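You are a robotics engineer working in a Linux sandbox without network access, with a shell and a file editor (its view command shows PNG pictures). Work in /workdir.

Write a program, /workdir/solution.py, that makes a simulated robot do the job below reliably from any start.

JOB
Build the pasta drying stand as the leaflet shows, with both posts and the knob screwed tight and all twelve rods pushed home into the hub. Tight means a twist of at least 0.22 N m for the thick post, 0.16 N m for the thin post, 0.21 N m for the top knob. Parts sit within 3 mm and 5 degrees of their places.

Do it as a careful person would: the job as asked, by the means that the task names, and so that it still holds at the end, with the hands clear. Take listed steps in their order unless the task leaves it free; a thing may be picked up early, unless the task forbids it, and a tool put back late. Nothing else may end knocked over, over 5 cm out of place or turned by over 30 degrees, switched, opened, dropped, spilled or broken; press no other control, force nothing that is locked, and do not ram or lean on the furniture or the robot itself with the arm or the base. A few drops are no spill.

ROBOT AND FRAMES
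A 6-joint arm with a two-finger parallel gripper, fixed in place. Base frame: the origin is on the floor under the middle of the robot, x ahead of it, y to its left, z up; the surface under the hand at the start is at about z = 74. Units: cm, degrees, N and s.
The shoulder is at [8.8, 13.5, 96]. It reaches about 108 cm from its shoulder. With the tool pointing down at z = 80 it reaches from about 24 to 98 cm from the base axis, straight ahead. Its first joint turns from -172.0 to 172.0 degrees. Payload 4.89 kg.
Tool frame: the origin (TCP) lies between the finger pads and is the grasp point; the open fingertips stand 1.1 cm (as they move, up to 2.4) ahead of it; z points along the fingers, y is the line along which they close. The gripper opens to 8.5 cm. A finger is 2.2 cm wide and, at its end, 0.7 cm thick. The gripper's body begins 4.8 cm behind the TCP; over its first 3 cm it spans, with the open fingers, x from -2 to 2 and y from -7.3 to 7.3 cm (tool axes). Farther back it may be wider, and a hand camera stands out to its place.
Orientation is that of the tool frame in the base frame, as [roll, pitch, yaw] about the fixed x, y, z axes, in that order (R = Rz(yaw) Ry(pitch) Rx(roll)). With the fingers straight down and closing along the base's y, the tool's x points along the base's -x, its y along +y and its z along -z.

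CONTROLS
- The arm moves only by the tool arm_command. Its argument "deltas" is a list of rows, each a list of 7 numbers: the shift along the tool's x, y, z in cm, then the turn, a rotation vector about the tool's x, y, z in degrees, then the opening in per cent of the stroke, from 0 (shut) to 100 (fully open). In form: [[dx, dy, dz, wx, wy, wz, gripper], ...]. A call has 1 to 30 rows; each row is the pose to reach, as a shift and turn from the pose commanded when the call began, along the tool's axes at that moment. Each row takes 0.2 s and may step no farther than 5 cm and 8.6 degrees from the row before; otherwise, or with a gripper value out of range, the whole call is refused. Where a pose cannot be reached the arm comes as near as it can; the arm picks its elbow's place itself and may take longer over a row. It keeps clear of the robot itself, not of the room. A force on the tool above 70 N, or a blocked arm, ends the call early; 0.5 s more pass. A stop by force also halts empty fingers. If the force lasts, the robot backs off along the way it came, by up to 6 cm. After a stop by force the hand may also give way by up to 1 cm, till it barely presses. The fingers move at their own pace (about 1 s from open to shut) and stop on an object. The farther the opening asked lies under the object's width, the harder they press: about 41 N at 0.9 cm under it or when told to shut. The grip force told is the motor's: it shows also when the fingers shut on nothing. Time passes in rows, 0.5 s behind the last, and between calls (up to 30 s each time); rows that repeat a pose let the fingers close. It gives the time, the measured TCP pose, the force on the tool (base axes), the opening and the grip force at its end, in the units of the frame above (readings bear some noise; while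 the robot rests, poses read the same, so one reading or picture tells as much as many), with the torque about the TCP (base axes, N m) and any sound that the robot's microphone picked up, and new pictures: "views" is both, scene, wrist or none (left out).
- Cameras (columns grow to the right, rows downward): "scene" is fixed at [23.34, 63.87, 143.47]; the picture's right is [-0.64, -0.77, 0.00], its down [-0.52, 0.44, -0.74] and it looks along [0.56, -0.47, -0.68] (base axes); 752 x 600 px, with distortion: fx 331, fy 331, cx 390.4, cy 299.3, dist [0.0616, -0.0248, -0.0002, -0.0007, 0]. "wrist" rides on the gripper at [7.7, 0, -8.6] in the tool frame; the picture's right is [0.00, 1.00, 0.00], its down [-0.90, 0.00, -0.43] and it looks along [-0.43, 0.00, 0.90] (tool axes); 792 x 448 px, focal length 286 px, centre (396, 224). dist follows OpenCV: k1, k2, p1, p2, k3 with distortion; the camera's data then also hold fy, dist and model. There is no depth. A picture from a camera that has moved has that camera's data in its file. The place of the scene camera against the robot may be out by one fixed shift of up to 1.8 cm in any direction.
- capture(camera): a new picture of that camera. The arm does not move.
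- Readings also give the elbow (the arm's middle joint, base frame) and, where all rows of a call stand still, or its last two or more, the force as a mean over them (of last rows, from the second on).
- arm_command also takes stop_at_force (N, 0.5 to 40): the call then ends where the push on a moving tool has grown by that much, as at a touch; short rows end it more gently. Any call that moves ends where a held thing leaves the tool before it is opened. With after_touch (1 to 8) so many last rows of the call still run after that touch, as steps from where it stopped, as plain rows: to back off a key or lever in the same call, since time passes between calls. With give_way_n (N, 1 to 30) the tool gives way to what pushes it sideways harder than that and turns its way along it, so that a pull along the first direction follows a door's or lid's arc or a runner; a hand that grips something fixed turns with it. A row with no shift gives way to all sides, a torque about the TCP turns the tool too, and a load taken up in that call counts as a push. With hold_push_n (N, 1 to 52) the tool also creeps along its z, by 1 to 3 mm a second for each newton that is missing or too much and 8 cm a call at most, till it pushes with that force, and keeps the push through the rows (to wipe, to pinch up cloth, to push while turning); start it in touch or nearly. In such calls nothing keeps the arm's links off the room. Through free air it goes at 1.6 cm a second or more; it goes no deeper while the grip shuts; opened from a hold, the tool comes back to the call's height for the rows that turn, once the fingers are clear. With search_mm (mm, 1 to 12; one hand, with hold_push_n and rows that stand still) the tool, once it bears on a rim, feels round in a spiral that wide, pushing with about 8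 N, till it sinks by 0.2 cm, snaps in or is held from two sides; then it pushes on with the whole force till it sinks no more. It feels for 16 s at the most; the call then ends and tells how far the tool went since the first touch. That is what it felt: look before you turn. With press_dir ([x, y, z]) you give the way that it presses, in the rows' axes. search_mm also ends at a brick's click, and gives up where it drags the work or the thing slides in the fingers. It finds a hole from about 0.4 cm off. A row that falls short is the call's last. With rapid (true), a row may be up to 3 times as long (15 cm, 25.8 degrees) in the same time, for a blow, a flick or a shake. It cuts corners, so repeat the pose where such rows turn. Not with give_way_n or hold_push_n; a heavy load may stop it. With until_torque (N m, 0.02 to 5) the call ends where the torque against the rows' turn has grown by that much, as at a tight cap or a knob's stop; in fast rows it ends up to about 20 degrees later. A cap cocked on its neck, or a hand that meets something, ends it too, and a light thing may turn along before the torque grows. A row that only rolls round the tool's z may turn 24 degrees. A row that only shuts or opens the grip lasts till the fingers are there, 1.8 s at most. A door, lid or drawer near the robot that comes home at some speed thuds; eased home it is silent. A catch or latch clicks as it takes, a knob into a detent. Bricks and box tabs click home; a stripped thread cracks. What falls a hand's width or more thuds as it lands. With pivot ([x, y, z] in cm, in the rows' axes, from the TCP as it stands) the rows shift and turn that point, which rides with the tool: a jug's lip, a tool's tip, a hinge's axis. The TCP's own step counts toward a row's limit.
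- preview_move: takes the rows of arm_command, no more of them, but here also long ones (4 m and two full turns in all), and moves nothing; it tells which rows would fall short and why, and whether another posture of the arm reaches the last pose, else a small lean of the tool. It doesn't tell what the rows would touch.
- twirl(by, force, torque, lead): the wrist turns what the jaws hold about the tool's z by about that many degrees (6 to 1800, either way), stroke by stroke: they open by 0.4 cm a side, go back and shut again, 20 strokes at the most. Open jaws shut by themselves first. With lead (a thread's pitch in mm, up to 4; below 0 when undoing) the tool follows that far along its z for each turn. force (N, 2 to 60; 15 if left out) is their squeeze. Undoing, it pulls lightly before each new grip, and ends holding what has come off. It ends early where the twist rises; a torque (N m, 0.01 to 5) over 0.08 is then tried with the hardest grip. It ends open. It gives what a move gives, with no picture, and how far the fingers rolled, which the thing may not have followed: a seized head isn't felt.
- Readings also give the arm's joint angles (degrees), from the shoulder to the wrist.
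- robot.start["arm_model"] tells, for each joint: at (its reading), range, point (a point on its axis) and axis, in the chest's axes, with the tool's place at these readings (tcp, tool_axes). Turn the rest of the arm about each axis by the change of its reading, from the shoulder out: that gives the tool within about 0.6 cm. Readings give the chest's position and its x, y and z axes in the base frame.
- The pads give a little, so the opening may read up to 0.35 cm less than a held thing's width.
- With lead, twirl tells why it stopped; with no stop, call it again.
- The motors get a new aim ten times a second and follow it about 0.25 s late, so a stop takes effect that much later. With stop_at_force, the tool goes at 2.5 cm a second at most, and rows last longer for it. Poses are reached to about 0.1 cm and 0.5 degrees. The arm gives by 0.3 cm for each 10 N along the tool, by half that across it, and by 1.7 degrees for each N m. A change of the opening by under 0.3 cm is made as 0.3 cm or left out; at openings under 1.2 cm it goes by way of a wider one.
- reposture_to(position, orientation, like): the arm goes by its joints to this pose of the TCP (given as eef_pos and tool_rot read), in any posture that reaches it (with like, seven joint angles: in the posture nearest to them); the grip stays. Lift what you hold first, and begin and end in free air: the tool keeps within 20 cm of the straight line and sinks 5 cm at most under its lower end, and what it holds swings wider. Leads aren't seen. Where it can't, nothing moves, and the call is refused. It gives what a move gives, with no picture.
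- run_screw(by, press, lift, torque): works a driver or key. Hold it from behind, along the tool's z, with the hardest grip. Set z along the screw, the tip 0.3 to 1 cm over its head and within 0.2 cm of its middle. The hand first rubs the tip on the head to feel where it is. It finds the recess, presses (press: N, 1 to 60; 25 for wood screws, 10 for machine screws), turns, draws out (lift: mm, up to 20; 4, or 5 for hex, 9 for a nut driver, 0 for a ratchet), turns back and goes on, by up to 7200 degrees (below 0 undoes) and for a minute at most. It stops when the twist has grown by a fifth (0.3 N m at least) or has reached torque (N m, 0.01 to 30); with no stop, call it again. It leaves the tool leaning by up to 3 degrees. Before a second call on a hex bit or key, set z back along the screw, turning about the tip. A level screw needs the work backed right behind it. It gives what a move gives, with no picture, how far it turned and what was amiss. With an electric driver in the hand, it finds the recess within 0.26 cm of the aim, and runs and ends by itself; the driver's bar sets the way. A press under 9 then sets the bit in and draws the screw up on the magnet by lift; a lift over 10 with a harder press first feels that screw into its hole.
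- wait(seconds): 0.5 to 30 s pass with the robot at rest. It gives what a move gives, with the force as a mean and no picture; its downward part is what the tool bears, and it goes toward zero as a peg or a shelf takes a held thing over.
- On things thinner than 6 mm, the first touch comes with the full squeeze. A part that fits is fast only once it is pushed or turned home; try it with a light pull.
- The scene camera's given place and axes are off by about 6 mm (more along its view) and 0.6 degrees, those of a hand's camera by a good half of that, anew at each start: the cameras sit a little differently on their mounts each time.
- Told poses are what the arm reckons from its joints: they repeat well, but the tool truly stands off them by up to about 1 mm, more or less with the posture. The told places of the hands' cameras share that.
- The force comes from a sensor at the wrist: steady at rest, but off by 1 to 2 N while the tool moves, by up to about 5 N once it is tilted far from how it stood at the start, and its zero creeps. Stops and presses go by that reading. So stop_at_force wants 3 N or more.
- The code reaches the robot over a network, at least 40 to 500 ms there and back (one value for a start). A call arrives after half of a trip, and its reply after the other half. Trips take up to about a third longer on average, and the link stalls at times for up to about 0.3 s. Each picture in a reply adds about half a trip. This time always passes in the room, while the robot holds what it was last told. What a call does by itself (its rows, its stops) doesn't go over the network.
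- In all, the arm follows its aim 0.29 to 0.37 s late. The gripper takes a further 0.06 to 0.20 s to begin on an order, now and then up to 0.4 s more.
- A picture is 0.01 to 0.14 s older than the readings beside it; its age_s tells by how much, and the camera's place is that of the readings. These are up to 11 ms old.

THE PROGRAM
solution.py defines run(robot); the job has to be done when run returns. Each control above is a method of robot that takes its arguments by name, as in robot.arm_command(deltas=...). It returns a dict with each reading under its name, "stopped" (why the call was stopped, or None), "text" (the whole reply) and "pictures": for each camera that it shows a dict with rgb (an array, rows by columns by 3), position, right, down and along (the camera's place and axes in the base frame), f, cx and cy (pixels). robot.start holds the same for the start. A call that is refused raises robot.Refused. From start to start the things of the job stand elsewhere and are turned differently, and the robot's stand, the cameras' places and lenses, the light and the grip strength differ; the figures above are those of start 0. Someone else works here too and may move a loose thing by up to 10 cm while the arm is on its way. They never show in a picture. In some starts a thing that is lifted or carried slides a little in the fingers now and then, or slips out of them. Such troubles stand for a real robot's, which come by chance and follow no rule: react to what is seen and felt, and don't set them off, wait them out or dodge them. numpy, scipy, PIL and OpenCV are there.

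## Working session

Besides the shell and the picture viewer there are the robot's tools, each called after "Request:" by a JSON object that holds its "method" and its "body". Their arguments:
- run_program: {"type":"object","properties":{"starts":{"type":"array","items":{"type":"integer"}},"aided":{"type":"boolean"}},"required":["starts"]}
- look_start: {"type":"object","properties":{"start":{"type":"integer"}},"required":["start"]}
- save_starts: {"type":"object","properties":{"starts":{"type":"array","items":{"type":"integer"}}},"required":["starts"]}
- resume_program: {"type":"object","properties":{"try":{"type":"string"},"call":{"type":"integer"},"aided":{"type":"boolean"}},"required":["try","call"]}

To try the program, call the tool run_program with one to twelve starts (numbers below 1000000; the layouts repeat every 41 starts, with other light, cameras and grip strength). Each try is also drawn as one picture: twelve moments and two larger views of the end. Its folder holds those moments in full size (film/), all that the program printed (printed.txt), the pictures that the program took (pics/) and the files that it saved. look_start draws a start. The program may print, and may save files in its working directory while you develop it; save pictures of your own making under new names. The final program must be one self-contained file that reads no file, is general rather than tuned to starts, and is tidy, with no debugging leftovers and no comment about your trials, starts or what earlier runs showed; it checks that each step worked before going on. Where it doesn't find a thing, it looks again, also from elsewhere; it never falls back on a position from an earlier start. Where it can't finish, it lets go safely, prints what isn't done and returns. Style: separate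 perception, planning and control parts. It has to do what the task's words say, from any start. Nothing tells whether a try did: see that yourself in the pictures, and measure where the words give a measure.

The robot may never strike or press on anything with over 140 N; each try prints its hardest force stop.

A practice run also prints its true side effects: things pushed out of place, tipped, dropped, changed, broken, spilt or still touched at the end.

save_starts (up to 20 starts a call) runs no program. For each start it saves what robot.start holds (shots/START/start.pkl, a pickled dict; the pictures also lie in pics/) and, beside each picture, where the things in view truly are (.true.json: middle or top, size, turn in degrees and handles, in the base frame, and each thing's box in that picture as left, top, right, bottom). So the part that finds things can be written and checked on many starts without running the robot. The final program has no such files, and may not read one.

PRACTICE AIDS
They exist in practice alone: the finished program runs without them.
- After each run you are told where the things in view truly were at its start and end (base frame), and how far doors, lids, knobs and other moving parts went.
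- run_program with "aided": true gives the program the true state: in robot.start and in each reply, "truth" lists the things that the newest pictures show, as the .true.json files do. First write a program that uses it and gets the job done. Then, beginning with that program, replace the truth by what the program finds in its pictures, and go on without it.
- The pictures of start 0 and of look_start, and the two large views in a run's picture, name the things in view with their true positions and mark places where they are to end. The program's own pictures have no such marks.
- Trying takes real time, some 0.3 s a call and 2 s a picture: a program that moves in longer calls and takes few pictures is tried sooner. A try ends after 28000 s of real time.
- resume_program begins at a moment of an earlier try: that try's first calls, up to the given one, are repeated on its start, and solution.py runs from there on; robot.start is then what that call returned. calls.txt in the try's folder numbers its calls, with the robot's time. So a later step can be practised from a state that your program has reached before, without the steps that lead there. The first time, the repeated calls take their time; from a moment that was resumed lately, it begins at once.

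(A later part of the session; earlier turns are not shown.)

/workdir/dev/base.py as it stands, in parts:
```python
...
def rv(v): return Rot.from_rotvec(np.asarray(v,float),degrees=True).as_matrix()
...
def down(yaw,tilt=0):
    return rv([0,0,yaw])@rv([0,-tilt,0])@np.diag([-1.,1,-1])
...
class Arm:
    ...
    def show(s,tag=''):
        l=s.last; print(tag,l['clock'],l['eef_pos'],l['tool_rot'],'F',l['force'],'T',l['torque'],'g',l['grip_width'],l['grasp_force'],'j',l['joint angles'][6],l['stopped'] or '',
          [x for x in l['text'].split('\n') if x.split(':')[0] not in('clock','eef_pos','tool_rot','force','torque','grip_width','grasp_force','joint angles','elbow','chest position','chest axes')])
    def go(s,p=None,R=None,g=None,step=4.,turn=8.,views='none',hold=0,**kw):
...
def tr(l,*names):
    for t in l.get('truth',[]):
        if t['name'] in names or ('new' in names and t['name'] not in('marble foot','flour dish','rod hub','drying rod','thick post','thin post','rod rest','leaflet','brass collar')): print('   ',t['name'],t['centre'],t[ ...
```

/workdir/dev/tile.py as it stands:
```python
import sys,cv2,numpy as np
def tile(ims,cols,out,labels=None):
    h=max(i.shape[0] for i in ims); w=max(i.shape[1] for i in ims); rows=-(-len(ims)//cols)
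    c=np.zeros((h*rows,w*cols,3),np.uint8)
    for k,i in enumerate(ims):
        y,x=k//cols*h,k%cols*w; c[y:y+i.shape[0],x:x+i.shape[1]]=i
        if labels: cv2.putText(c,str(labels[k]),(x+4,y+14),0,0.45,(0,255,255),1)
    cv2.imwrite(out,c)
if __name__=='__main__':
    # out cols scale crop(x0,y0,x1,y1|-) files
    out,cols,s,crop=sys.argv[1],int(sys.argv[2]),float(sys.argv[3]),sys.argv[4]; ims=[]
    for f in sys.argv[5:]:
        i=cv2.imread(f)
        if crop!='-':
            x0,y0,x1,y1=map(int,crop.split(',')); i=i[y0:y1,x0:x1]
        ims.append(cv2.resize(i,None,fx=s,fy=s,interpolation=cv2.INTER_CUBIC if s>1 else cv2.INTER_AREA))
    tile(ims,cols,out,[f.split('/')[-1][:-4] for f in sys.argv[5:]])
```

Request:
{"method": "resume_program", "body": {"try": "runs/008_start4", "call": 25, "aided": true}}

```text
start 4: the program ran to its end; ended at 217 s after 12 calls; force stops 0; side effects: none; picture: runs/009_start4/film.png
truly, at the start (base frame, cm): marble foot middle [63.4, -42.9, 76.2], turned -74.0 degrees; flour dish middle [92.9, -23.6, 75.2], turned -135.0 degrees; rod hub middle [41.8, -69.3, 75.8], turned -75.0 degrees; brass collar middle [104.4, -16.4, 74.5], turned -53.0 degrees; drying rod middle [83.5, -7.5, 76.1], turned -52.0 degrees; drying rod middle [80.9, -9.5, 76.1], turned -52.0 degrees; drying rod middle [78.4, -11.5, 76.1], turned -52.0 degrees; drying rod middle [75.9, -13.4, 76.1], turned -52.0 degrees; drying rod middle [73.4, -15.4, 76.1], turned -52.0 degrees; drying rod middle [70.8, -17.4, 76.1], turned -52.0 degrees; drying rod middle [41.9, -48.1, 76.1], turned -55.0 degrees; drying rod middle [39.3, -49.9, 76.1], turned -55.0 degrees; drying rod middle [36.7, -51.8, 76.1], turned -55.0 degrees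; drying rod middle [34.1, -53.6, 76.1], turned -55.0 degrees; drying rod middle [31.5, -55.5, 76.1], turned -55.0 degrees; drying rod middle [28.9, -57.3, 76.1], turned -55.0 degrees
truly, at the end (base frame, cm): marble foot middle [63.5, -42.9, 76.2], turned -75.0 degrees; flour dish middle [63.5, -42.9, 77.4], turned -161.0 degrees; rod hub middle [41.8, -69.3, 75.8], turned -75.0 degrees; drying rod middle [75.9, -13.4, 76.1], turned -52.0 degrees; drying rod middle [73.4, -15.4, 76.1], turned -52.0 degrees; drying rod middle [70.8, -17.4, 76.1], turned -52.0 degrees; drying rod middle [41.9, -48.1, 76.1], turned -55.0 degrees; drying rod middle [39.3, -49.9, 76.1], turned -55.0 degrees; drying rod middle [36.7, -51.8, 76.1], turned -55.0 degrees; drying rod middle [34.1, -53.6, 76.1], turned -55.0 degrees; drying rod middle [31.5, -55.5, 76.1], turned -55.0 degrees; drying rod middle [28.9, -57.3, 76.1], turned -55.0 degrees; thick post middle [63.5, -42.9, 82.0], turned 135.0 degrees; thin post middle [58.3, -70.0, 81.3], turned -100.0 degrees; top knob middle [73.3, -29.2, 75.7], turned -151.0 degrees; leaflet middle [90.1, -56.9, 87.3], turned -130.0 degrees
 about the tool's z of: [180.0, -160.0]"]
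    thick post [63.2, -42.8, 84.4] [3.6, 3.6, 10.8] 141.0 0
touch 74.9 [63.38, -42.93, 87.11] [179.9, -0.1, 141.3] F [-0.1, -0.1, 0.7] T [0.02, -0.02, 0.01] g 3.6 28.0 j -8.9 stopped in row 5: the force on the tool changed by as much as was asked; the commanded pose now lies on the row's line, as far along as the tool got ["joints allow a turn about the tool's z of: [180.0, -160.0]", "stopped in row 5: the force on the tool changed by as much as was asked; the commanded pose now lies on the row's line, as far along as the tool got"]
    thick post [63.2, -42.8, 83.8] [3.6, 3.6, 10.8] 142.0 1
search 84.5 [63.55, -43.11, 85.71] [179.5, 0.4, 140.9] F [-0.5, 0.6, 1.0] T [-0.01, -0.03, 0.02] g 3.6 27.8 j -8.7 stopped in row 11: it sank and bears again, or is held from two sides; the commanded pose is now the measured one ['mean force: [-0.25, 0.96, 6.32]', "joints allow a turn about the tool's z of: [180.0, -160.0]", 'the tool went since the first touch: [0.19, -0.17, -1.42]', 'stopped in row 11: it sank and bears again, or is held from two sides; the commanded pose is now the measured one']
twirl 141.0 [63.37, -42.99, 85.56] [179.1, 0.3, 141.5] F [-0.1, -0.2, -0.3] T [0.03, -0.01, 0.0] g 5.39 0.1 j -9.4  ['mean force: [-0.04, -0.08, -0.31]', 'fingers rolled: 720.0', 'strokes: 6']
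['stopped', 'text', 'clock', 'eef_pos', 'tool_rot', 'force', 'mean force', 'torque', 'grip_width', 'grasp_force', 'joint angles', 'elbow', 'chest position', 'chest axes', 'fingers rolled', 'strokes', 'truth', 'pictures']
twirl 200.4 [63.43, -42.97, 85.27] [179.0, 0.2, 142.2] F [-0.3, 0.4, 0.2] T [-0.04, -0.04, 0.0] g 5.36 0.0 j -10.1  ['mean force: [0.06, 0.46, 0.47]', 'fingers rolled: 720.0', 'strokes: 6']
['stopped', 'text', 'clock', 'eef_pos', 'tool_rot', 'force', 'mean force', 'torque', 'grip_width', 'grasp_force', 'joint angles', 'elbow', 'chest position', 'chest axes', 'fingers rolled', 'strokes', 'truth', 'pictures']
twirl 217.1 [63.45, -42.96, 85.28] [-179.8, -1.2, 36.3] F [-0.2, 0.6, 0.0] T [-0.07, -0.02, -0.01] g 5.36 0.0 j 95.8 the twist at the wrist rose to the torque asked for ['mean force: [-0.21, 0.41, -0.01]', 'fingers rolled: 86.0', 'strokes: 3', 'stopped: the twist at the wrist rose to the torque asked for']
['stopped', 'text', 'clock', 'eef_pos', 'tool_rot', 'force', 'mean force', 'torque', 'grip_width', 'grasp_force', 'joint angles', 'elbow', 'chest position', 'chest axes', 'fingers rolled', 'strokes', 'truth', 'pictures']
```

```bash
cd /workdir; tail -2 runs/009_start4/calls.txt; sed -i "s/'elbow','chest position','chest axes')\])/'elbow','chest position','chest axes',\"joints allow a turn about the tool's z of\") and not x.startswith('stopped')])/; s/l\['stopped'\] or ''/(l['stopped'] or '')[:70]/" dev/base.py; cat dev/base.py > solution.py; cat >> solution.py <<'E'
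def run(robot):
    a=Arm(robot,5.4); F=np.array([63.45,-42.94,76.2])
    p=np.array([F[0],F[1],85.3])
    a.go(p,down(-39),hold=1); a.go(p,down(-39),hold=1); a.go(g=0,hold=3); a.show('grip')
    for i in range(16):
        d=0.25 if i<6 else 1 if i<11 else 3
        a.last=robot.arm_command(deltas=[[0,0,0,0,0,d,0]]*4,views='none'); print(d,a.last['tool_rot'],a.last['torque'],a.last['mean force'],a.last['stopped'], 'crack' in a.last['text'])
    a.go(g=5.4,hold=3); a.go(a.p+Z*20,views='both'); a.show(); tr(a.last,'thick post','marble foot','new')
E
```

```text
36 200.4 s twirl
37 217.1 s twirl
```

Request:
{"method": "resume_program", "body": {"try": "runs/009_start4", "call": 37, "aided": true}}

```text
start 4: the program ran to its end; ended at 254 s after 21 calls; force stops 0; side effects: none; picture: runs/010_start4/film.png
truly, at the start (base frame, cm): marble foot middle [63.4, -42.9, 76.2], turned -74.0 degrees; flour dish middle [92.9, -23.6, 75.2], turned -135.0 degrees; rod hub middle [41.8, -69.3, 75.8], turned -75.0 degrees; brass collar middle [104.4, -16.4, 74.5], turned -53.0 degrees; drying rod middle [83.5, -7.5, 76.1], turned -52.0 degrees; drying rod middle [80.9, -9.5, 76.1], turned -52.0 degrees; drying rod middle [78.4, -11.5, 76.1], turned -52.0 degrees; drying rod middle [75.9, -13.4, 76.1], turned -52.0 degrees; drying rod middle [73.4, -15.4, 76.1], turned -52.0 degrees; drying rod middle [70.8, -17.4, 76.1], turned -52.0 degrees; drying rod middle [41.9, -48.1, 76.1], turned -55.0 degrees; drying rod middle [39.3, -49.9, 76.1], turned -55.0 degrees; drying rod middle [36.7, -51.8, 76.1], turned -55.0 degrees; drying rod middle [34.1, -53.6, 76.1], turned -55.0 degrees; drying rod middle [31.5, -55.5, 76.1], turned -55.0 degrees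; drying rod middle [28.9, -57.3, 76.1], turned -55.0 degrees
truly, at the end (base frame, cm): marble foot middle [63.5, -42.9, 76.2], turned -75.0 degrees; flour dish middle [63.5, -42.9, 77.4], turned -161.0 degrees; rod hub middle [41.8, -69.3, 75.8], turned -75.0 degrees; brass collar middle [104.4, -16.4, 74.5], turned -53.0 degrees; drying rod middle [83.5, -7.5, 76.1], turned -52.0 degrees; drying rod middle [80.9, -9.5, 76.1], turned -52.0 degrees; drying rod middle [78.4, -11.5, 76.1], turned -52.0 degrees; drying rod middle [75.9, -13.4, 76.1], turned -52.0 degrees; drying rod middle [73.4, -15.4, 76.1], turned -52.0 degrees; drying rod middle [70.8, -17.4, 76.1], turned -52.0 degrees; drying rod middle [41.9, -48.1, 76.1], turned -55.0 degrees; drying rod middle [39.3, -49.9, 76.1], turned -55.0 degrees; drying rod middle [36.7, -51.8, 76.1], turned -55.0 degrees; drying rod middle [34.1, -53.6, 76.1], turned -55.0 degrees; drying rod middle [31.5, -55.5, 76.1], turned -55.0 degrees; drying rod middle [28.9, -57.3, 76.1], turned -55.0 degrees
grip 224.2 [63.45, -42.94, 85.32] [-179.9, 0.3, 141.0] F [0.4, -0.8, -0.1] T [-0.06, -0.15, 0.08] g 3.56 28.2 j -8.5  ['mean force: [0.01, -0.77, 0.09]']
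0.25 [-179.8, 0.3, 141.1] [0.14, -0.08, -0.08] [-0.05, -1.31, 0.23] None False
0.25 [-179.9, 0.3, 140.9] [-0.07, -0.08, 0.3] [-0.12, -0.3, -0.09] None False
0.25 [-179.9, 0.3, 140.7] [0.23, -0.27, 0.1] [-0.06, 0.1, -0.2] None False
0.25 [180.0, 0.3, 140.5] [-0.25, 0.28, 0.17] [-0.07, 0.1, -0.19] None False
0.25 [-179.9, 0.1, 140.3] [0.17, -0.18, 0.14] [-0.45, 0.18, -0.32] None False
0.25 [-179.9, 0.1, 140.0] [-0.17, 0.05, 0.33] [-0.07, 0.2, -0.2] None False
1 [180.0, 0.1, 138.9] [-0.26, 0.25, 0.2] [-0.24, 0.23, -0.24] None False
1 [-180.0, 0.1, 138.1] [0.01, 0.04, 0.18] [-0.29, 0.22, -0.25] None False
1 [-180.0, 0.1, 137.0] [-0.03, -0.17, 0.42] [-0.18, 0.25, -0.14] None False
1 [-180.0, 0.1, 136.0] [0.03, -0.08, 0.23] [-0.27, 0.29, -0.2] None False
1 [179.9, 0.1, 135.1] [0.04, -0.06, 0.47] [-0.01, 0.28, -0.22] None False
3 [-180.0, 0.1, 132.1] [-0.09, 0.09, 0.42] [0.0, 0.19, -0.49] None False
3 [180.0, 0.1, 129.1] [-0.17, 0.24, 0.25] [0.28, 0.38, 0.04] None False
3 [180.0, 0.1, 126.1] [-0.04, 0.04, 0.31] [0.19, 0.04, -0.2] None False
3 [-180.0, 0.1, 122.9] [-0.14, 0.23, 0.15] [0.09, 0.26, 0.13] None False
3 [-180.0, 0.1, 120.1] [0.03, 0.04, 0.33] [0.22, -0.09, -0.17] None False
 253.4 [63.44, -42.83, 105.28] [-180.0, 0.2, 119.6] F [0.1, -0.1, -0.9] T [0.02, 0.03, -0.02] g 5.42 0.2 j 12.9  []
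    marble foot [63.5, -42.9, 76.2] [19.0, 19.0, 4.4] -75.0 0
```

```bash
cd /workdir; cat dev/base.py > solution.py; cat >> solution.py <<'E'
def run(robot):
    a=Arm(robot,5.4); F=np.array([63.45,-42.94,76.2])
    p=np.array([F[0],F[1],85.3])
    a.go(p,down(-39),hold=1); a.go(p,down(-39),hold=1); a.show('free'); a.go(g=0,hold=3); a.show('grip')
    tot=0
    for d in [-8,8]+[8]*12:
        tot+=d
        a.last=robot.arm_command(deltas=[[0,0,0,0,0,d,0]]*2,views='none'); T=[a.last['torque'][2]]; txt=a.last['text']
        for k in range(3): l=robot.wait(seconds=0.5); T.append(l['torque'][2])
        print(tot,a.last['eef_pos'],T,np.mean(T).round(2),l['torque'][:2],l['force'],'sound' in txt or 'crack' in txt)
    print(l['text'])
    a.go(g=5.4,hold=3); a.go(a.p+Z*20,views='both'); a.show(); tr(a.last,'thick post','marble foot','new')
E
```

```text
(no output)
```

Request:
{"method": "resume_program", "body": {"try": "runs/009_start4", "call": 37, "aided": true}}

```text
start 4: the program ran to its end; ended at 292 s after 61 calls; force stops 0; side effects: none; picture: runs/011_start4/film.png
truly, at the start (base frame, cm): marble foot middle [63.4, -42.9, 76.2], turned -74.0 degrees; flour dish middle [92.9, -23.6, 75.2], turned -135.0 degrees; rod hub middle [41.8, -69.3, 75.8], turned -75.0 degrees; brass collar middle [104.4, -16.4, 74.5], turned -53.0 degrees; drying rod middle [83.5, -7.5, 76.1], turned -52.0 degrees; drying rod middle [80.9, -9.5, 76.1], turned -52.0 degrees; drying rod middle [78.4, -11.5, 76.1], turned -52.0 degrees; drying rod middle [75.9, -13.4, 76.1], turned -52.0 degrees; drying rod middle [73.4, -15.4, 76.1], turned -52.0 degrees; drying rod middle [70.8, -17.4, 76.1], turned -52.0 degrees; drying rod middle [41.9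, -48.1, 76.1], turned -55.0 degrees; drying rod middle [39.3, -49.9, 76.1], turned -55.0 degrees; drying rod middle [36.7, -51.8, 76.1], turned -55.0 degrees; drying rod middle [34.1, -53.6, 76.1], turned -55.0 degrees; drying rod middle [31.5, -55.5, 76.1], turned -55.0 degrees; drying rod middle [28.9, -57.3, 76.1], turned -55.0 degrees
truly, at the end (base frame, cm): marble foot middle [63.5, -42.9, 76.2], turned -75.0 degrees; flour dish middle [63.5, -42.9, 77.4], turned -161.0 degrees; rod hub middle [41.8, -69.3, 75.8], turned -75.0 degrees; brass collar middle [104.4, -16.4, 74.5], turned -53.0 degrees; drying rod middle [83.5, -7.5, 76.1], turned -52.0 degrees; drying rod middle [80.9, -9.5, 76.1], turned -52.0 degrees; drying rod middle [78.4, -11.5, 76.1], turned -52.0 degrees; drying rod middle [75.9, -13.4, 76.1], turned -52.0 degrees; drying rod middle [73.4, -15.4, 76.1], turned -52.0 degrees; drying rod middle [70.8, -17.4, 76.1], turned -52.0 degrees; drying rod middle [41.9, -48.1, 76.1], turned -55.0 degrees; drying rod middle [39.3, -49.9, 76.1], turned -55.0 degrees; drying rod middle [36.7, -51.8, 76.1], turned -55.0 degrees; drying rod middle [34.1, -53.6, 76.1], turned -55.0 degrees; drying rod middle [31.5, -55.5, 76.1], turned -55.0 degrees; drying rod middle [28.9, -57.3, 76.1], turned -55.0 degrees
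free 222.0 [63.47, -42.95, 85.31] [-179.9, 0.0, 141.0] F [0.1, 0.1, -0.3] T [-0.03, 0.02, -0.01] g 5.36 0.1 j -8.6  []
grip 224.2 [63.47, -42.96, 85.32] [-179.9, 0.0, 141.0] F [-0.5, 0.2, -0.2] T [0.12, -0.28, 0.0] g 3.56 27.4 j -8.5  ['mean force: [-0.19, 0.12, 0.05]']
-8 [63.47, -42.96, 85.32] [-0.07, 0.07, 0.08, -0.07] 0.0 [0.11, -0.03] [-0.5, -0.5, 0.0] False
0 [63.47, -42.96, 85.32] [0.32, 0.23, 0.03, 0.23] 0.2 [-0.23, 0.19] [0.5, 0.0, -0.1] False
8 [63.47, -42.96, 85.32] [0.54, 0.27, 0.09, 0.02] 0.23 [0.12, -0.15] [-1.0, 0.5, 0.4] False
16 [63.47, -42.96, 85.31] [0.23, 0.0, 0.18, -0.17] 0.06 [-0.15, 0.07] [-1.0, 0.5, -0.1] False
24 [63.47, -42.96, 85.31] [0.48, 0.35, 0.26, 0.11] 0.3 [0.14, -0.01] [-0.7, 0.1, 1.1] False
32 [63.47, -42.96, 85.31] [0.39, 0.31, 0.2, 0.11] 0.25 [0.04, -0.3] [-0.4, 0.3, -0.2] False
40 [63.47, -42.95, 85.31] [0.39, 0.28, 0.13, 0.14] 0.24 [-0.04, 0.34] [1.2, -0.1, -0.8] False
48 [63.47, -42.95, 85.31] [0.44, 0.33, 0.04, 0.17] 0.25 [-0.02, -0.28] [0.3, 0.0, -0.6] False
56 [63.47, -42.95, 85.31] [0.3, 0.24, 0.22, -0.03] 0.18 [-0.07, -0.2] [-0.9, 1.4, 0.9] False
64 [63.47, -42.94, 85.31] [0.45, 0.37, 0.26, 0.21] 0.32 [-0.21, -0.25] [0.5, 0.6, -0.7] False
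72 [63.48, -42.94, 85.31] [0.23, 0.18, 0.01, -0.01] 0.1 [-0.15, -0.34] [-0.4, 0.7, -0.4] False
80 [63.48, -42.94, 85.31] [0.49, 0.34, 0.3, 0.24] 0.34 [-0.17, -0.21] [-0.1, 1.2, 0.2] False
88 [63.48, -42.95, 85.31] [0.35, 0.22, 0.12, 0.14] 0.21 [-0.11, -0.03] [0.7, -0.6, -0.1] False
96 [63.45, -42.97, 85.31] [0.43, 0.25, 0.23, 0.13] 0.26 [-0.33, -0.14] [3.8, 0.2, -0.4] False
clock: 287.6
eef_pos: [63.45, -42.97, 85.3]
tool_rot: [179.9, -0.1, 45.4]
force: [3.8, 0.2, -0.4]
mean force: [3.56, -0.12, 0.06]
torque: [-0.33, -0.14, 0.13]
grip_width: 3.56
grasp_force: 27.4
joint angles: [-47.6, 38.6, 0.0, 81.5, 120.3, 89.9, 87.0]
elbow: [24.41, -19.1, 129.2]
chest position: [-0.01, 0.02, 95.98]
chest axes: [[1.0, 0.0, -0.0001], [0.0, 1.0, 0.0], [0.0001, 0.0, 1.0]]
 291.8 [63.45, -42.92, 105.3] [179.8, -0.1, 44.9] F [0.5, 0.1, -1.2] T [-0.01, 0.07, -0.01] g 5.49 0.2 j 87.6  []
    marble foot [63.5, -42.9, 76.2] [19.0, 19.0, 4.4] -75.0 0
```

```bash
cd /workdir; cat dev/base.py > solution.py; cat >> solution.py <<'E'
def run(robot):
    a=Arm(robot,5.4); F=np.array([63.45,-42.94,76.2])
    p=np.array([F[0],F[1],85.3])
    a.go(p,down(-39),hold=1); a.go(g=0,hold=3,views='wrist'); a.show('grip'); tr(a.last,'thick post')
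    for d,n,ut in [(2,10,None),(2,10,0.3),(2,10,0.4),(2,10,0.5),(2,10,0.6),(2,10,0.8),(-2,10,0.1),(-2,10,0.2),(-2,10,0.3),(-2,10,0.4)]:
        kw={'until_torque':ut} if ut else {}
        a.last=robot.arm_command(deltas=[[0,0,0,0,0,d*(i+1),0] for i in range(n)],views='wrist',**kw); a.show(str((d,ut))); tr(a.last,'thick post')
        if ut: robot.wait(seconds=1)
E
```

```text
(no output)
```

Request:
{"method": "resume_program", "body": {"try": "runs/009_start4", "call": 37, "aided": true}}

```text
start 4: the program ran to its end; ended at 261 s after 21 calls; force stops 0; side effects: ps low is still touched; picture: runs/012_start4/film.png
truly, at the start (base frame, cm): marble foot middle [63.4, -42.9, 76.2], turned -74.0 degrees; flour dish middle [92.9, -23.6, 75.2], turned -135.0 degrees; rod hub middle [41.8, -69.3, 75.8], turned -75.0 degrees; brass collar middle [104.4, -16.4, 74.5], turned -53.0 degrees; drying rod middle [83.5, -7.5, 76.1], turned -52.0 degrees; drying rod middle [80.9, -9.5, 76.1], turned -52.0 degrees; drying rod middle [78.4, -11.5, 76.1], turned -52.0 degrees; drying rod middle [75.9, -13.4, 76.1], turned -52.0 degrees; drying rod middle [73.4, -15.4, 76.1], turned -52.0 degrees; drying rod middle [70.8, -17.4, 76.1], turned -52.0 degrees; drying rod middle [41.9, -48.1, 76.1], turned -55.0 degrees; drying rod middle [39.3, -49.9, 76.1], turned -55.0 degrees; drying rod middle [36.7, -51.8, 76.1], turned -55.0 degrees; drying rod middle [34.1, -53.6, 76.1], turned -55.0 degrees; drying rod middle [31.5, -55.5, 76.1], turned -55.0 degrees; drying rod middle [28.9, -57.3, 76.1], turned -55.0 degrees
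truly, at the end (base frame, cm): marble foot middle [63.5, -42.9, 76.2], turned -75.0 degrees; flour dish middle [63.5, -42.9, 77.4], turned -161.0 degrees; rod hub middle [41.8, -69.3, 75.8], turned -75.0 degrees; drying rod middle [75.9, -13.4, 76.1], turned -52.0 degrees; drying rod middle [73.4, -15.4, 76.1], turned -52.0 degrees; drying rod middle [70.8, -17.4, 76.1], turned -52.0 degrees; drying rod middle [41.9, -48.1, 76.1], turned -55.0 degrees; drying rod middle [39.3, -49.9, 76.1], turned -55.0 degrees; drying rod middle [36.7, -51.8, 76.1], turned -55.0 degrees; drying rod middle [34.1, -53.6, 76.1], turned -55.0 degrees; drying rod middle [31.5, -55.5, 76.1], turned -55.0 degrees; drying rod middle [28.9, -57.3, 76.1], turned -55.0 degrees; thick post middle [63.5, -42.9, 82.0], turned 128.0 degrees; thin post middle [58.3, -70.0, 81.3], turned -100.0 degrees; top knob middle [73.3, -29.2, 75.7], turned -151.0 degrees; leaflet middle [90.1, -56.9, 87.3], turned -130.0 degrees
grip 223.0 [63.46, -42.95, 85.32] [-180.0, 0.0, 141.0] F [-1.3, -0.3, 0.4] T [0.13, -0.13, -0.12] g 3.56 28.1 j -8.6  ['mean force: [-0.62, -0.07, -0.01]']
    thick post [63.5, -42.9, 82.0] [3.6, 3.6, 10.8] 135.0 0
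(2, None) 225.9 [63.47, -42.96, 85.32] [-180.0, 0.1, 121.8] F [-0.2, 0.0, -0.2] T [0.0, -0.01, 0.34] g 3.56 28.0 j 10.7  []
    thick post [63.5, -42.9, 82.0] [3.6, 3.6, 10.8] 129.0 0
(2, 0.3) 229.1 [63.47, -42.97, 85.32] [180.0, 0.1, 101.8] F [0.1, 0.3, -0.2] T [-0.06, 0.05, 0.4] g 3.56 28.0 j 30.7  []
    thick post [63.5, -42.9, 82.0] [3.6, 3.6, 10.8] 129.0 0
(2, 0.4) 234.4 [63.47, -42.97, 85.32] [180.0, 0.1, 81.8] F [-0.1, 0.3, 0.1] T [-0.04, 0.06, 0.46] g 3.56 27.7 j 50.7  []
    thick post [63.5, -42.9, 82.0] [3.6, 3.6, 10.8] 129.0 0
(2, 0.5) 238.9 [63.47, -42.97, 85.32] [180.0, 0.0, 62.2] F [0.0, 0.4, 0.0] T [-0.06, 0.01, 0.46] g 3.56 28.1 j 70.3  []
    thick post [63.5, -42.9, 82.0] [3.6, 3.6, 10.8] 129.0 0
(2, 0.6) 243.3 [63.48, -42.95, 85.32] [-180.0, 0.0, 42.1] F [0.3, 0.3, 0.0] T [-0.03, 0.03, 0.46] g 3.56 27.9 j 90.4  []
    thick post [63.5, -42.9, 82.0] [3.6, 3.6, 10.8] 128.0 0
(2, 0.8) 247.8 [63.5, -42.95, 85.32] [-180.0, 0.0, 21.9] F [0.0, 0.0, -0.1] T [0.0, 0.01, 0.43] g 3.6 27.6 j 110.6  []
    thick post [63.5, -42.9, 82.0] [3.6, 3.6, 10.8] 128.0 0
(-2, 0.1) 250.5 [63.48, -42.95, 85.31] [179.9, -0.1, 22.2] F [-0.7, 0.7, 0.2] T [-0.25, -0.08, 0.3] g 3.6 28.0 j 110.3 stopped in row 2: the torque grew by the amount asked; the commanded p []
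    thick post [63.5, -42.9, 82.0] [3.6, 3.6, 10.8] 128.0 0
(-2, 0.2) 253.2 [63.5, -42.95, 85.31] [179.9, -0.1, 23.2] F [0.2, 0.2, -0.4] T [-0.04, 0.02, 0.46] g 3.6 27.7 j 109.2 stopped in row 3: the torque grew by the amount asked; the commanded p []
    thick post [63.5, -42.9, 82.0] [3.6, 3.6, 10.8] 128.0 0
(-2, 0.3) 256.0 [63.5, -42.95, 85.31] [180.0, -0.1, 24.5] F [0.0, -0.4, -0.1] T [0.06, -0.02, 0.54] g 3.56 27.6 j 108.0 stopped in row 3: the torque grew by the amount asked; the commanded p []
    thick post [63.5, -42.9, 82.0] [3.6, 3.6, 10.8] 128.0 0
(-2, 0.4) 259.4 [63.48, -42.95, 85.31] [180.0, -0.1, 29.2] F [0.6, -0.4, 0.3] T [0.31, 0.27, 0.18] g 3.56 28.1 j 103.2 stopped in row 4: the torque grew by the amount asked; the commanded p []
    thick post [63.5, -42.9, 82.0] [3.6, 3.6, 10.8] 128.0 0
```

```bash
cd /workdir; cat >> dev/base.py <<'E'
def spin(a,axis,w,n,pitch=0.125):
    for i in range(n):
        j=a.last['joint angles'][6]; back=-160-j; k=int(np.ceil(abs(back)/23.5)); o=(w+1.0)/8.5*100
        R=a.R; d=R.T@np.array([axis[0]-a.p[0],axis[1]-a.p[1],0])
        a.last=a.r.arm_command(deltas=[[0,0,0,0,0,0,o]]+[[d[0],d[1],0,0,0,back*(m+1)/k,o] for m in range(k)],views='none')
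        g=(w-0.3)/8.5*100
        a.last=a.r.arm_command(deltas=[[0,0,0,0,0,0,g]]*2+[[0,0,pitch*(m+1)*23/360,0,0,23*(m+1),g] for m in range(14)],views='none',until_torque=0.15)
        a.show('spin')
        if a.last['stopped']: break
E
cat dev/base.py > solution.py; cat >> solution.py <<'E'
def run(robot):
    a=Arm(robot,5.4); F=np.array([63.46,-42.94,76.2])
    a.go(a.p+Z*12); R=down(-54); c=np.array([58.24,-70.01,0])
    a.go(c+Z*97,R,g=4.2); a.go(c+Z*85,R,hold=1); a.go(c+Z*82.5,R,step=0.3,stop_at_force=3,views='wrist'); a.show('palm')
    z=a.p[2]+0.15
    a.go(c+Z*z,R); a.go(g=0,hold=3,views='wrist'); a.show('grip')
    a.go(c+Z*(z+17),R); R=down(-39); p=np.array([F[0],F[1],z+11.6])
    a.go(p+Z*5,R); a.go(p+Z*2.3,R,hold=1,views='both'); a.show('over'); tr(a.last,'thin post')
    a.go(p,R,step=0.25,stop_at_force=4,views='wrist'); a.show('touch'); tr(a.last,'thin post')
    spin(a,F,2.8,7)
    a.go(g=0,hold=2,views='wrist'); tr(a.last,'thin post','thick post','marble foot')
    for i in range(5):
        a.last=robot.arm_command(deltas=[[0,0,0,0,0,2*(i+1),0] for i in range(2)],views='none'); a.show('t')
    a.go(g=4,hold=2,views='wrist'); tr(a.last,'thin post','thick post','marble foot')
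E
```

```text
(no output)
```

Request:
{"method": "resume_program", "body": {"try": "runs/009_start4", "call": 37, "aided": true}}

```text
start 4: the program ran to its end; ended at 286 s after 27 calls; force stops 0; side effects: none; picture: runs/013_start4/film.png
truly, at the start (base frame, cm): marble foot middle [63.4, -42.9, 76.2], turned -74.0 degrees; flour dish middle [92.9, -23.6, 75.2], turned -135.0 degrees; rod hub middle [41.8, -69.3, 75.8], turned -75.0 degrees; brass collar middle [104.4, -16.4, 74.5], turned -53.0 degrees; drying rod middle [83.5, -7.5, 76.1], turned -52.0 degrees; drying rod middle [80.9, -9.5, 76.1], turned -52.0 degrees; drying rod middle [78.4, -11.5, 76.1], turned -52.0 degrees; drying rod middle [75.9, -13.4, 76.1], turned -52.0 degrees; drying rod middle [73.4, -15.4, 76.1], turned -52.0 degrees; drying rod middle [70.8, -17.4, 76.1], turned -52.0 degrees; drying rod middle [41.9, -48.1, 76.1], turned -55.0 degrees; drying rod middle [39.3, -49.9, 76.1], turned -55.0 degrees; drying rod middle [36.7, -51.8, 76.1], turned -55.0 degrees; drying rod middle [34.1, -53.6, 76.1], turned -55.0 degrees; drying rod middle [31.5, -55.5, 76.1], turned -55.0 degrees; drying rod middle [28.9, -57.3, 76.1], turned -55.0 degrees
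truly, at the end (base frame, cm): marble foot middle [63.5, -42.9, 76.2], turned -75.0 degrees; flour dish middle [63.5, -42.9, 77.4], turned -161.0 degrees; rod hub middle [41.8, -69.3, 75.8], turned -75.0 degrees; brass collar middle [104.4, -16.4, 74.5], turned -53.0 degrees; drying rod middle [83.5, -7.5, 76.1], turned -52.0 degrees; drying rod middle [80.9, -9.5, 76.1], turned -52.0 degrees; drying rod middle [78.4, -11.5, 76.1], turned -52.0 degrees; drying rod middle [75.9, -13.4, 76.1], turned -52.0 degrees; drying rod middle [73.4, -15.4, 76.1], turned -52.0 degrees; drying rod middle [70.8, -17.4, 76.1], turned -52.0 degrees; drying rod middle [41.9, -48.1, 76.1], turned -55.0 degrees; drying rod middle [39.3, -49.9, 76.1], turned -55.0 degrees; drying rod middle [36.7, -51.8, 76.1], turned -55.0 degrees; drying rod middle [34.1, -53.6, 76.1], turned -55.0 degrees; drying rod middle [31.5, -55.5, 76.1], turned -55.0 degrees; drying rod middle [28.9, -57.3, 76.1], turned -55.0 degrees
palm 225.2 [58.18, -70.03, 83.9] [-179.9, 0.0, 125.9] F [-0.4, 0.5, 0.8] T [-0.06, -0.07, 0.01] g 4.25 0.0 j -8.0 stopped in row 6: the force on the tool changed by as much as was aske []
grip 228.5 [58.29, -70.01, 84.11] [179.8, 0.1, 126.3] F [0.0, 0.3, -0.4] T [-0.01, -0.07, 0.0] g 2.76 27.7 j -8.4  ['mean force: [-0.13, 0.39, -0.39]']
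over 234.0 [63.48, -42.92, 97.94] [-179.7, 0.1, 141.2] F [0.0, 0.0, -0.1] T [0.0, 0.0, 0.0] g 2.76 27.6 j -8.6  []
touch 236.7 [63.46, -42.99, 96.2] [-180.0, 0.1, 140.8] F [0.5, 0.6, 0.2] T [-0.02, 0.02, 0.0] g 2.76 27.6 j -8.4 stopped in row 10: the force on the tool changed by as much as was ask []
spin 243.9 [63.41, -42.91, 96.11] [180.0, 0.1, -29.6] F [-0.5, -0.3, 0.2] T [0.01, 0.01, 0.02] g 2.79 17.4 j 162.0  []
spin 252.4 [63.47, -42.95, 96.03] [-180.0, 0.1, -29.6] F [-2.2, 0.1, 2.2] T [-0.02, 0.06, 0.03] g 2.79 17.3 j 162.1  []
spin 261.2 [63.44, -42.96, 95.93] [179.9, -0.1, -29.3] F [0.8, 0.1, 1.1] T [-0.03, 0.05, 0.02] g 2.76 17.6 j 161.8  []
spin 269.6 [63.44, -42.95, 95.78] [180.0, 0.1, -30.0] F [-2.8, 0.1, -0.1] T [-0.03, 0.01, 0.01] g 2.76 18.2 j 162.5  []
spin 277.0 [63.52, -42.98, 95.73] [180.0, -0.2, 148.0] F [-1.1, -0.3, -0.5] T [-0.05, 0.01, -0.16] g 2.76 19.3 j -15.5 stopped in row 11: the torque grew by the amount asked; the commanded  []
    marble foot [63.5, -42.9, 76.2] [19.0, 19.0, 4.4] -75.0 0
t 279.6 [63.51, -42.98, 95.74] [-180.0, -0.2, 146.0] F [-0.1, 0.2, 0.0] T [-0.03, -0.02, 0.19] g 2.76 26.9 j -13.6  []
t 280.8 [63.51, -42.99, 95.73] [180.0, -0.2, 142.0] F [0.1, 0.3, 0.0] T [-0.03, 0.02, 0.27] g 2.76 26.7 j -9.5  []
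t 282.0 [63.51, -42.99, 95.73] [180.0, -0.1, 138.0] F [0.1, -0.1, -0.3] T [-0.02, 0.02, 0.27] g 2.76 26.9 j -5.5  []
t 283.2 [63.5, -42.98, 95.74] [-180.0, -0.1, 134.1] F [0.2, 0.3, -0.4] T [-0.07, 0.03, 0.3] g 2.76 27.2 j -1.6  []
t 284.4 [63.5, -42.98, 95.74] [-180.0, -0.1, 130.3] F [0.2, 0.3, -0.2] T [-0.09, 0.05, 0.36] g 2.76 27.3 j 2.2  []
    marble foot [63.5, -42.9, 76.2] [19.0, 19.0, 4.4] -75.0 0
```

```bash
cd /workdir; tail -1 runs/013_start4/calls.txt; cat dev/base.py > solution.py; cat >> solution.py <<'E'
def run(robot):
    a=Arm(robot,4.2); F=np.array([63.47,-42.95,0])
    a.go(a.p+Z*12); R=down(-60); c=np.array([41.78,-69.29,0])
    a.go(c+Z*100,R,g=5.6); a.go(c+Z*82,R,hold=1); a.go(c+Z*78.85,R,step=1,stop_at_force=5); a.go(g=0,hold=2,views='wrist'); a.show('grip')
    a.go(c+Z*109,R); R=down(-47.6); p=F+Z*(78.85+21.1)
    a.go(p+Z*9,R); a.go(p+Z*6.7,R,hold=1,views='both'); a.show('over'); tr(a.last,'rod hub')
    a.go(p-Z*0.4,R,step=0.5,stop_at_force=4,views='wrist'); a.show('touch'); tr(a.last,'rod hub')
    a.go(g=5.6,hold=2); a.go(a.p+Z*9)
    R=down(-10,30); c=np.array([104.44,-16.45,74.5]); p=c+Z*0.25-R[:,2]*2.33
    a.go([80,-20,106],down(-10,15),g=4.4); a.go(p+Z*4,R,hold=1); a.go(p,R,step=1,stop_at_force=5,views='wrist'); a.show('at'); a.go(g=0,hold=2,views='wrist'); a.show('grip'); off=a.p-c
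    a.go(p+Z*8,R); Q=rv([0,0,-27]); R=Q@R; p=F+Z*99.2+Q@off
    a.go([80,-25,106],R); a.go(p+Z*5,R); a.go(p+Z*3.0,R,hold=1,views='both'); a.show('over'); tr(a.last,'brass collar')
    a.go(p-Z*0.4,R,step=0.4,stop_at_force=4,views='wrist'); a.show('touch'); tr(a.last,'brass collar')
    a.go(g=4.4,hold=2); a.go(a.p+Z*9)
    R=down(-25); c=np.array([73.26,-29.2,0])
    a.go(c+Z*110,R,g=4.8); a.go(c+Z*82,R,hold=1); a.go(c+Z*77.2,R,step=1,stop_at_force=5); a.go(g=0,hold=2,views='wrist'); a.show('grip')
    a.go(c+Z*110,R); R=down(-39); p=F+Z*(77.2+25.7)
    a.go(p+Z*6,R); a.go(p+Z*2.2,R,hold=1,views='both'); a.show('over'); tr(a.last,'top knob')
    a.go(p,R,step=0.25,stop_at_force=4,views='wrist'); a.show('touch')
    spin(a,F,3.2,8)
    a.go(g=0,hold=2)
    for i in range(5):
        a.last=robot.arm_command(deltas=[[0,0,0,0,0,2*(i+1),0] for i in range(2)],views='none'); a.show('t')
    a.go(g=4.8,hold=2); a.go(a.p+Z*8,views='both'); tr(a.last,'rod hub','top knob','marble foot','brass collar')
E
```

```text
64 285.9 s arm_command
```

Request:
{"method": "resume_program", "body": {"try": "runs/013_start4", "call": 64, "aided": true}}

```text
start 4: the program ran to its end; ended at 420 s after 52 calls; force stops 0; side effects: none; picture: runs/014_start4/film.png
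truly, at the start (base frame, cm): marble foot middle [63.4, -42.9, 76.2], turned -74.0 degrees; flour dish middle [92.9, -23.6, 75.2], turned -135.0 degrees; rod hub middle [41.8, -69.3, 75.8], turned -75.0 degrees; brass collar middle [104.4, -16.4, 74.5], turned -53.0 degrees; drying rod middle [83.5, -7.5, 76.1], turned -52.0 degrees; drying rod middle [80.9, -9.5, 76.1], turned -52.0 degrees; drying rod middle [78.4, -11.5, 76.1], turned -52.0 degrees; drying rod middle [75.9, -13.4, 76.1], turned -52.0 degrees; drying rod middle [73.4, -15.4, 76.1], turned -52.0 degrees; drying rod middle [70.8, -17.4, 76.1], turned -52.0 degrees; drying rod middle [41.9, -48.1, 76.1], turned -55.0 degrees; drying rod middle [39.3, -49.9, 76.1], turned -55.0 degrees; drying rod middle [36.7, -51.8, 76.1], turned -55.0 degrees; drying rod middle [34.1, -53.6, 76.1], turned -55.0 degrees; drying rod middle [31.5, -55.5, 76.1], turned -55.0 degrees; drying rod middle [28.9, -57.3, 76.1], turned -55.0 degrees
truly, at the end (base frame, cm): marble foot middle [63.5, -42.9, 76.2], turned -75.0 degrees; flour dish middle [63.5, -42.9, 77.4], turned -161.0 degrees; rod hub middle [63.5, -43.0, 95.9], turned -69.0 degrees; brass collar middle [63.5, -43.0, 98.2], turned -79.0 degrees; drying rod middle [83.5, -7.5, 76.1], turned -52.0 degrees; drying rod middle [80.9, -9.5, 76.1], turned -52.0 degrees; drying rod middle [78.4, -11.5, 76.1], turned -52.0 degrees; drying rod middle [75.9, -13.4, 76.1], turned -52.0 degrees; drying rod middle [73.4, -15.4, 76.1], turned -52.0 degrees; drying rod middle [70.8, -17.4, 76.1], turned -52.0 degrees; drying rod middle [41.9, -48.1, 76.1], turned -55.0 degrees; drying rod middle [39.3, -49.9, 76.1], turned -55.0 degrees; drying rod middle [36.7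, -51.8, 76.1], turned -55.0 degrees; drying rod middle [34.1, -53.6, 76.1], turned -55.0 degrees; drying rod middle [31.5, -55.5, 76.1], turned -55.0 degrees; drying rod middle [28.9, -57.3, 76.1], turned -55.0 degrees
, 0.0] g 2.79 27.2 j -7.5  ['mean force: [1.46, 0.5, -0.45]']
over 326.6 [62.55, -42.27, 104.52] [-180.0, 30.0, 143.2] F [1.2, 0.6, -0.4] T [-0.05, 0.12, -0.06] g 2.79 27.6 j -11.5  []
    brass collar [63.5, -42.9, 102.2] [2.8, 2.8, 1.0] -80.0 0
touch 329.4 [62.58, -42.34, 101.08] [-180.0, 30.0, 143.2] F [1.4, 0.5, -0.7] T [-0.05, 0.14, -0.05] g 2.79 27.8 j -11.5  []
    brass collar [63.5, -43.0, 98.8] [2.8, 2.8, 1.0] -80.0 0
grip 341.5 [73.29, -29.23, 77.18] [180.0, 0.0, 155.1] F [-0.2, 0.3, 0.0] T [-0.02, -0.07, 0.01] g 3.29 27.8 j -9.0  ['mean force: [-0.17, 0.41, 0.13]']
over 347.1 [63.49, -42.98, 105.07] [-179.6, 0.1, 140.9] F [0.0, 0.3, -0.4] T [-0.02, 0.0, 0.01] g 3.29 27.5 j -8.3  []
touch 349.8 [63.47, -42.95, 102.86] [179.6, -0.1, 140.9] F [-0.5, 0.1, -0.3] T [0.0, -0.06, 0.0] g 3.29 27.3 j -8.5  []
spin 357.1 [63.47, -42.94, 102.76] [-180.0, -0.1, -29.2] F [0.1, -0.3, 0.5] T [0.03, 0.01, 0.04] g 3.25 17.7 j 161.7  []
spin 366.0 [63.48, -42.98, 102.66] [180.0, 0.0, -29.8] F [-0.2, -0.7, -0.2] T [-0.15, 0.03, -0.01] g 3.25 16.3 j 162.2  []
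spin 375.0 [63.43, -42.91, 102.55] [180.0, -0.1, -29.6] F [0.1, 0.1, -0.3] T [-0.02, 0.06, 0.03] g 3.29 17.8 j 162.0  []
spin 383.9 [63.44, -42.95, 102.45] [-180.0, -0.1, -29.5] F [0.0, 0.8, -0.1] T [-0.02, 0.04, 0.03] g 3.29 16.8 j 161.9  []
spin 392.9 [63.49, -42.96, 102.39] [-180.0, 0.0, -29.6] F [0.2, -0.2, -0.2] T [0.02, 0.05, 0.03] g 3.29 17.8 j 162.1  []
spin 401.2 [63.46, -42.96, 102.28] [-180.0, 0.0, -29.6] F [0.4, 0.6, -0.2] T [-0.05, 0.07, 0.03] g 3.29 16.4 j 162.1  []
spin 409.2 [63.46, -42.95, 102.17] [-180.0, 0.1, 64.3] F [-0.4, 1.2, -0.8] T [-0.09, -0.08, -0.18] g 3.25 15.5 j 68.1 stopped in row 14: the torque grew by the amount asked; the commanded  []
t 411.9 [63.47, -42.93, 102.17] [179.9, 0.1, 62.6] F [0.3, 0.2, -0.3] T [-0.04, 0.05, 0.23] g 3.25 26.8 j 69.9  []
t 413.1 [63.47, -42.92, 102.16] [-180.0, 0.1, 58.8] F [0.0, 0.7, -0.2] T [-0.06, 0.02, 0.24] g 3.25 27.1 j 73.7  []
t 414.3 [63.48, -42.92, 102.16] [-180.0, 0.1, 54.5] F [0.2, -0.1, -0.4] T [0.0, 0.01, 0.22] g 3.29 26.3 j 78.0  []
t 415.5 [63.48, -42.91, 102.16] [-180.0, 0.1, 50.6] F [-0.1, 0.0, -0.4] T [0.0, -0.01, 0.2] g 3.29 26.9 j 81.9  []
t 416.7 [63.49, -42.91, 102.16] [-180.0, 0.1, 46.7] F [0.1, 0.4, -0.1] T [-0.04, -0.01, 0.2] g 3.25 25.2 j 85.8  []
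    marble foot [63.5, -42.9, 76.2] [19.0, 19.0, 4.4] -75.0 0
    rod hub [63.5, -43.0, 95.9] [9.8, 9.8, 3.6] -69.0 0
    brass collar [63.5, -43.0, 98.2] [2.8, 2.8, 1.0] -79.0 0
```

```bash
cd /workdir; head -9 runs/014_start4/printed.txt; tail -16 runs/014_start4/calls.txt | tr '\n' ';'; F=(runs/014_start4/pics/*wrist.png); python3 dev/tile.py dev/a.png 4 1.3 246,100,546,400 ${F[@]: -12}
```

```text
grip 296.6 [41.77, -69.26, 78.83] [-179.9, 0.1, 120.0] F [0.7, 0.1, -0.2] T [0.0, 0.11, 0.0] g 3.69 27.4 j -12.6  ['mean force: [0.39, 0.04, -0.06]']
over 302.9 [63.42, -42.94, 106.65] [-179.9, -0.2, 132.3] F [0.2, 0.1, -1.1] T [-0.01, 0.03, 0.01] g 3.69 27.8 j 0.1  []
    rod hub [63.5, -42.9, 103.6] [9.8, 9.8, 3.6] -71.0 0
touch 306.8 [63.44, -43.0, 99.58] [-179.9, -0.2, 132.3] F [0.6, 0.4, -1.3] T [-0.03, 0.09, 0.01] g 3.69 28.0 j 0.1  []
    rod hub [63.5, -43.0, 96.5] [9.8, 9.8, 3.6] -71.0 0
at 317.6 [103.33, -16.25, 76.82] [179.8, 29.9, 169.8] F [1.6, 0.3, -0.6] T [-0.06, 0.14, -0.01] g 4.43 0.1 j -7.1  []
grip 319.4 [103.33, -16.26, 76.82] [179.9, 29.9, 170.2] F [1.4, 0.3, -0.3] T [-0.04, 0.14, 0.0] g 2.79 27.2 j -7.5  ['mean force: [1.46, 0.5, -0.45]']
over 326.6 [62.55, -42.27, 104.52] [-180.0, 30.0, 143.2] F [1.2, 0.6, -0.4] T [-0.05, 0.12, -0.06] g 2.79 27.6 j -11.5  []
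    brass collar [63.5, -42.9, 102.2] [2.8, 2.8, 1.0] -80.0 0
101 379.3 s arm_command;102 383.9 s arm_command;103 388.1 s arm_command;104 392.9 s arm_command;105 396.9 s arm_command;106 401.2 s arm_command;107 405.2 s arm_command;108 409.2 s arm_command;109 410.8 s arm_command;110 411.9 s arm_command;111 413.1 s arm_command;112 414.3 s arm_command;113 415.5 s arm_command;114 416.7 s arm_command;115 418.5 s arm_command;116 419.7 s arm_command;
```

View /workdir/dev/a.png

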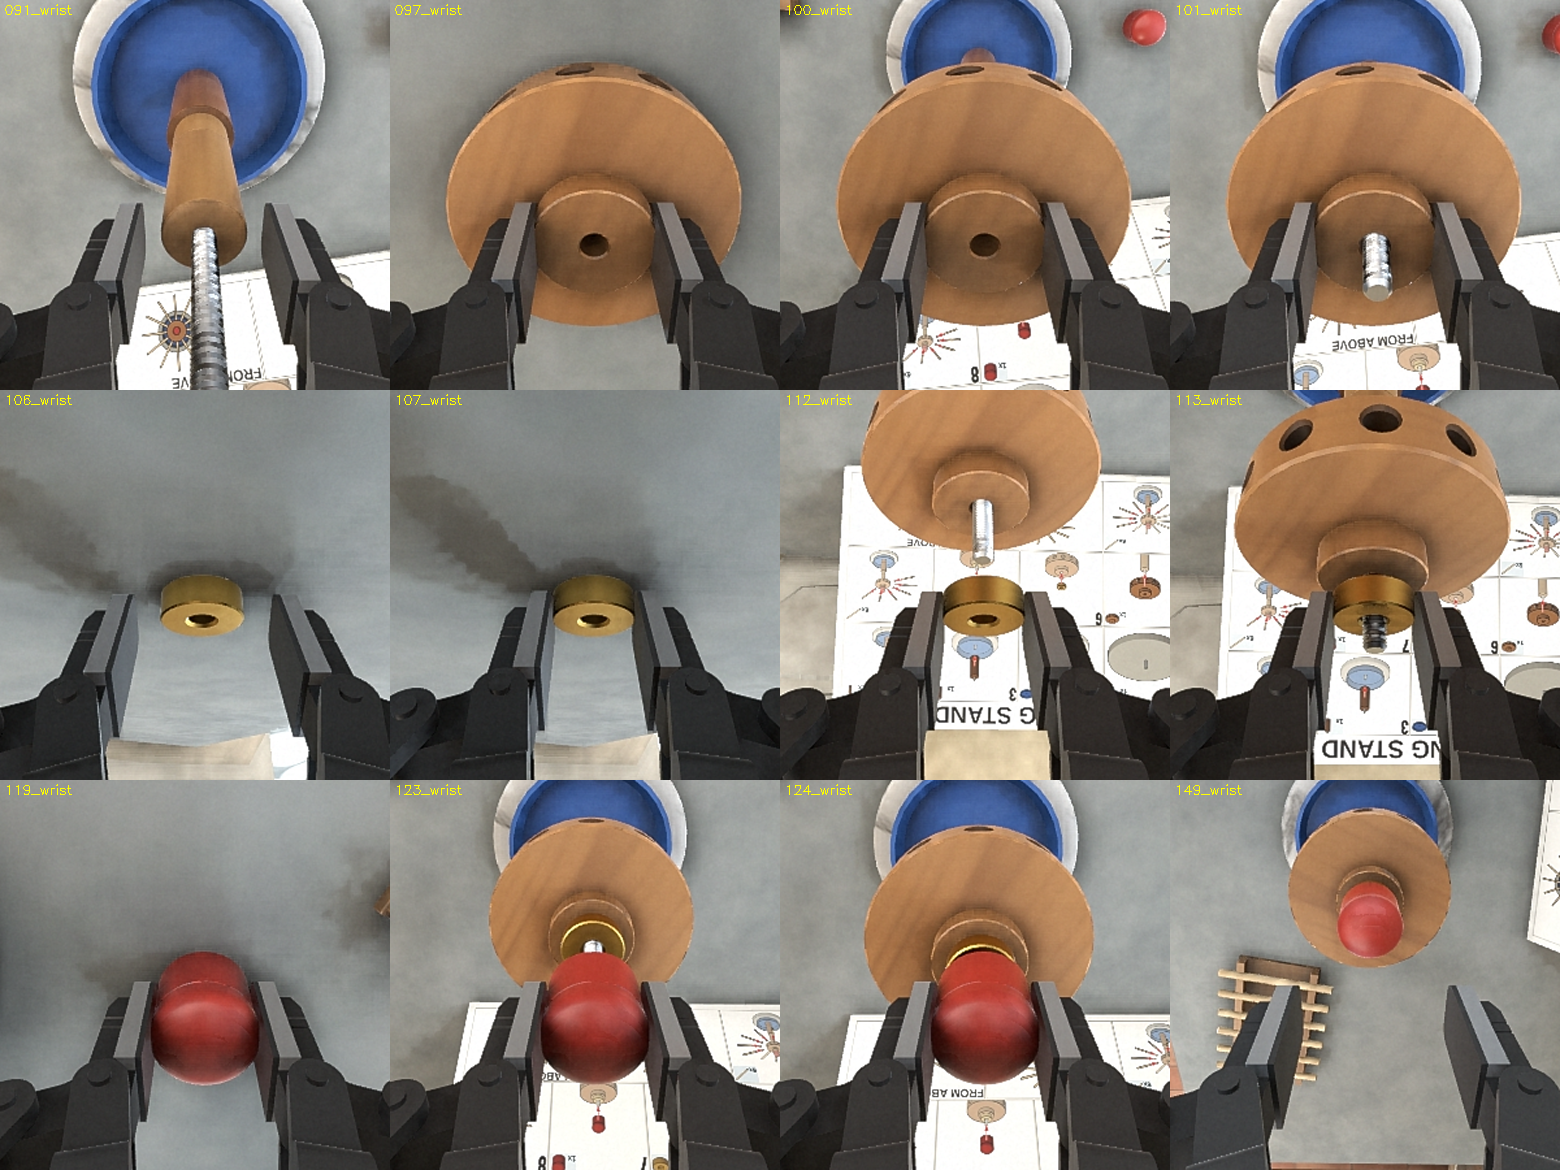

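```bash
cd /workdir; cat dev/base.py > solution.py; cat >> solution.py <<'E'
def run(robot):
    a=Arm(robot,4.8); F=np.array([63.48,-42.94,0]); R=down(60)
    for z in (102.16,101.3):
        a.go(F+Z*z,R,g=4.8,hold=1);  a.go(F+Z*z,R,hold=1,views='wrist'); a.go(g=0,hold=2); a.show('grip')
        for d,n,ut in [(2,10,None),(6,5,None),(1,10,None)]:
            a.last=robot.arm_command(deltas=[[0,0,0,0,0,d*(i+1),0] for i in range(n)],views='none'); a.show(str((d,ut)))
            print([robot.wait(seconds=0.5)['torque'][2] for i in range(3)])
        for ut in (0.25,0.33,0.4):
            a.go(g=4.4,hold=1); a.go(g=0,hold=2)
            a.last=robot.arm_command(deltas=[[0,0,0,0,0,2*(i+1),0] for i in range(10)],views='none',until_torque=ut); a.show(str(ut))
        a.go(g=4.8,hold=2)
    a.go(F+Z*102.16,R,g=4.8,hold=1,views='wrist')
E
```

```text
(no output)
```

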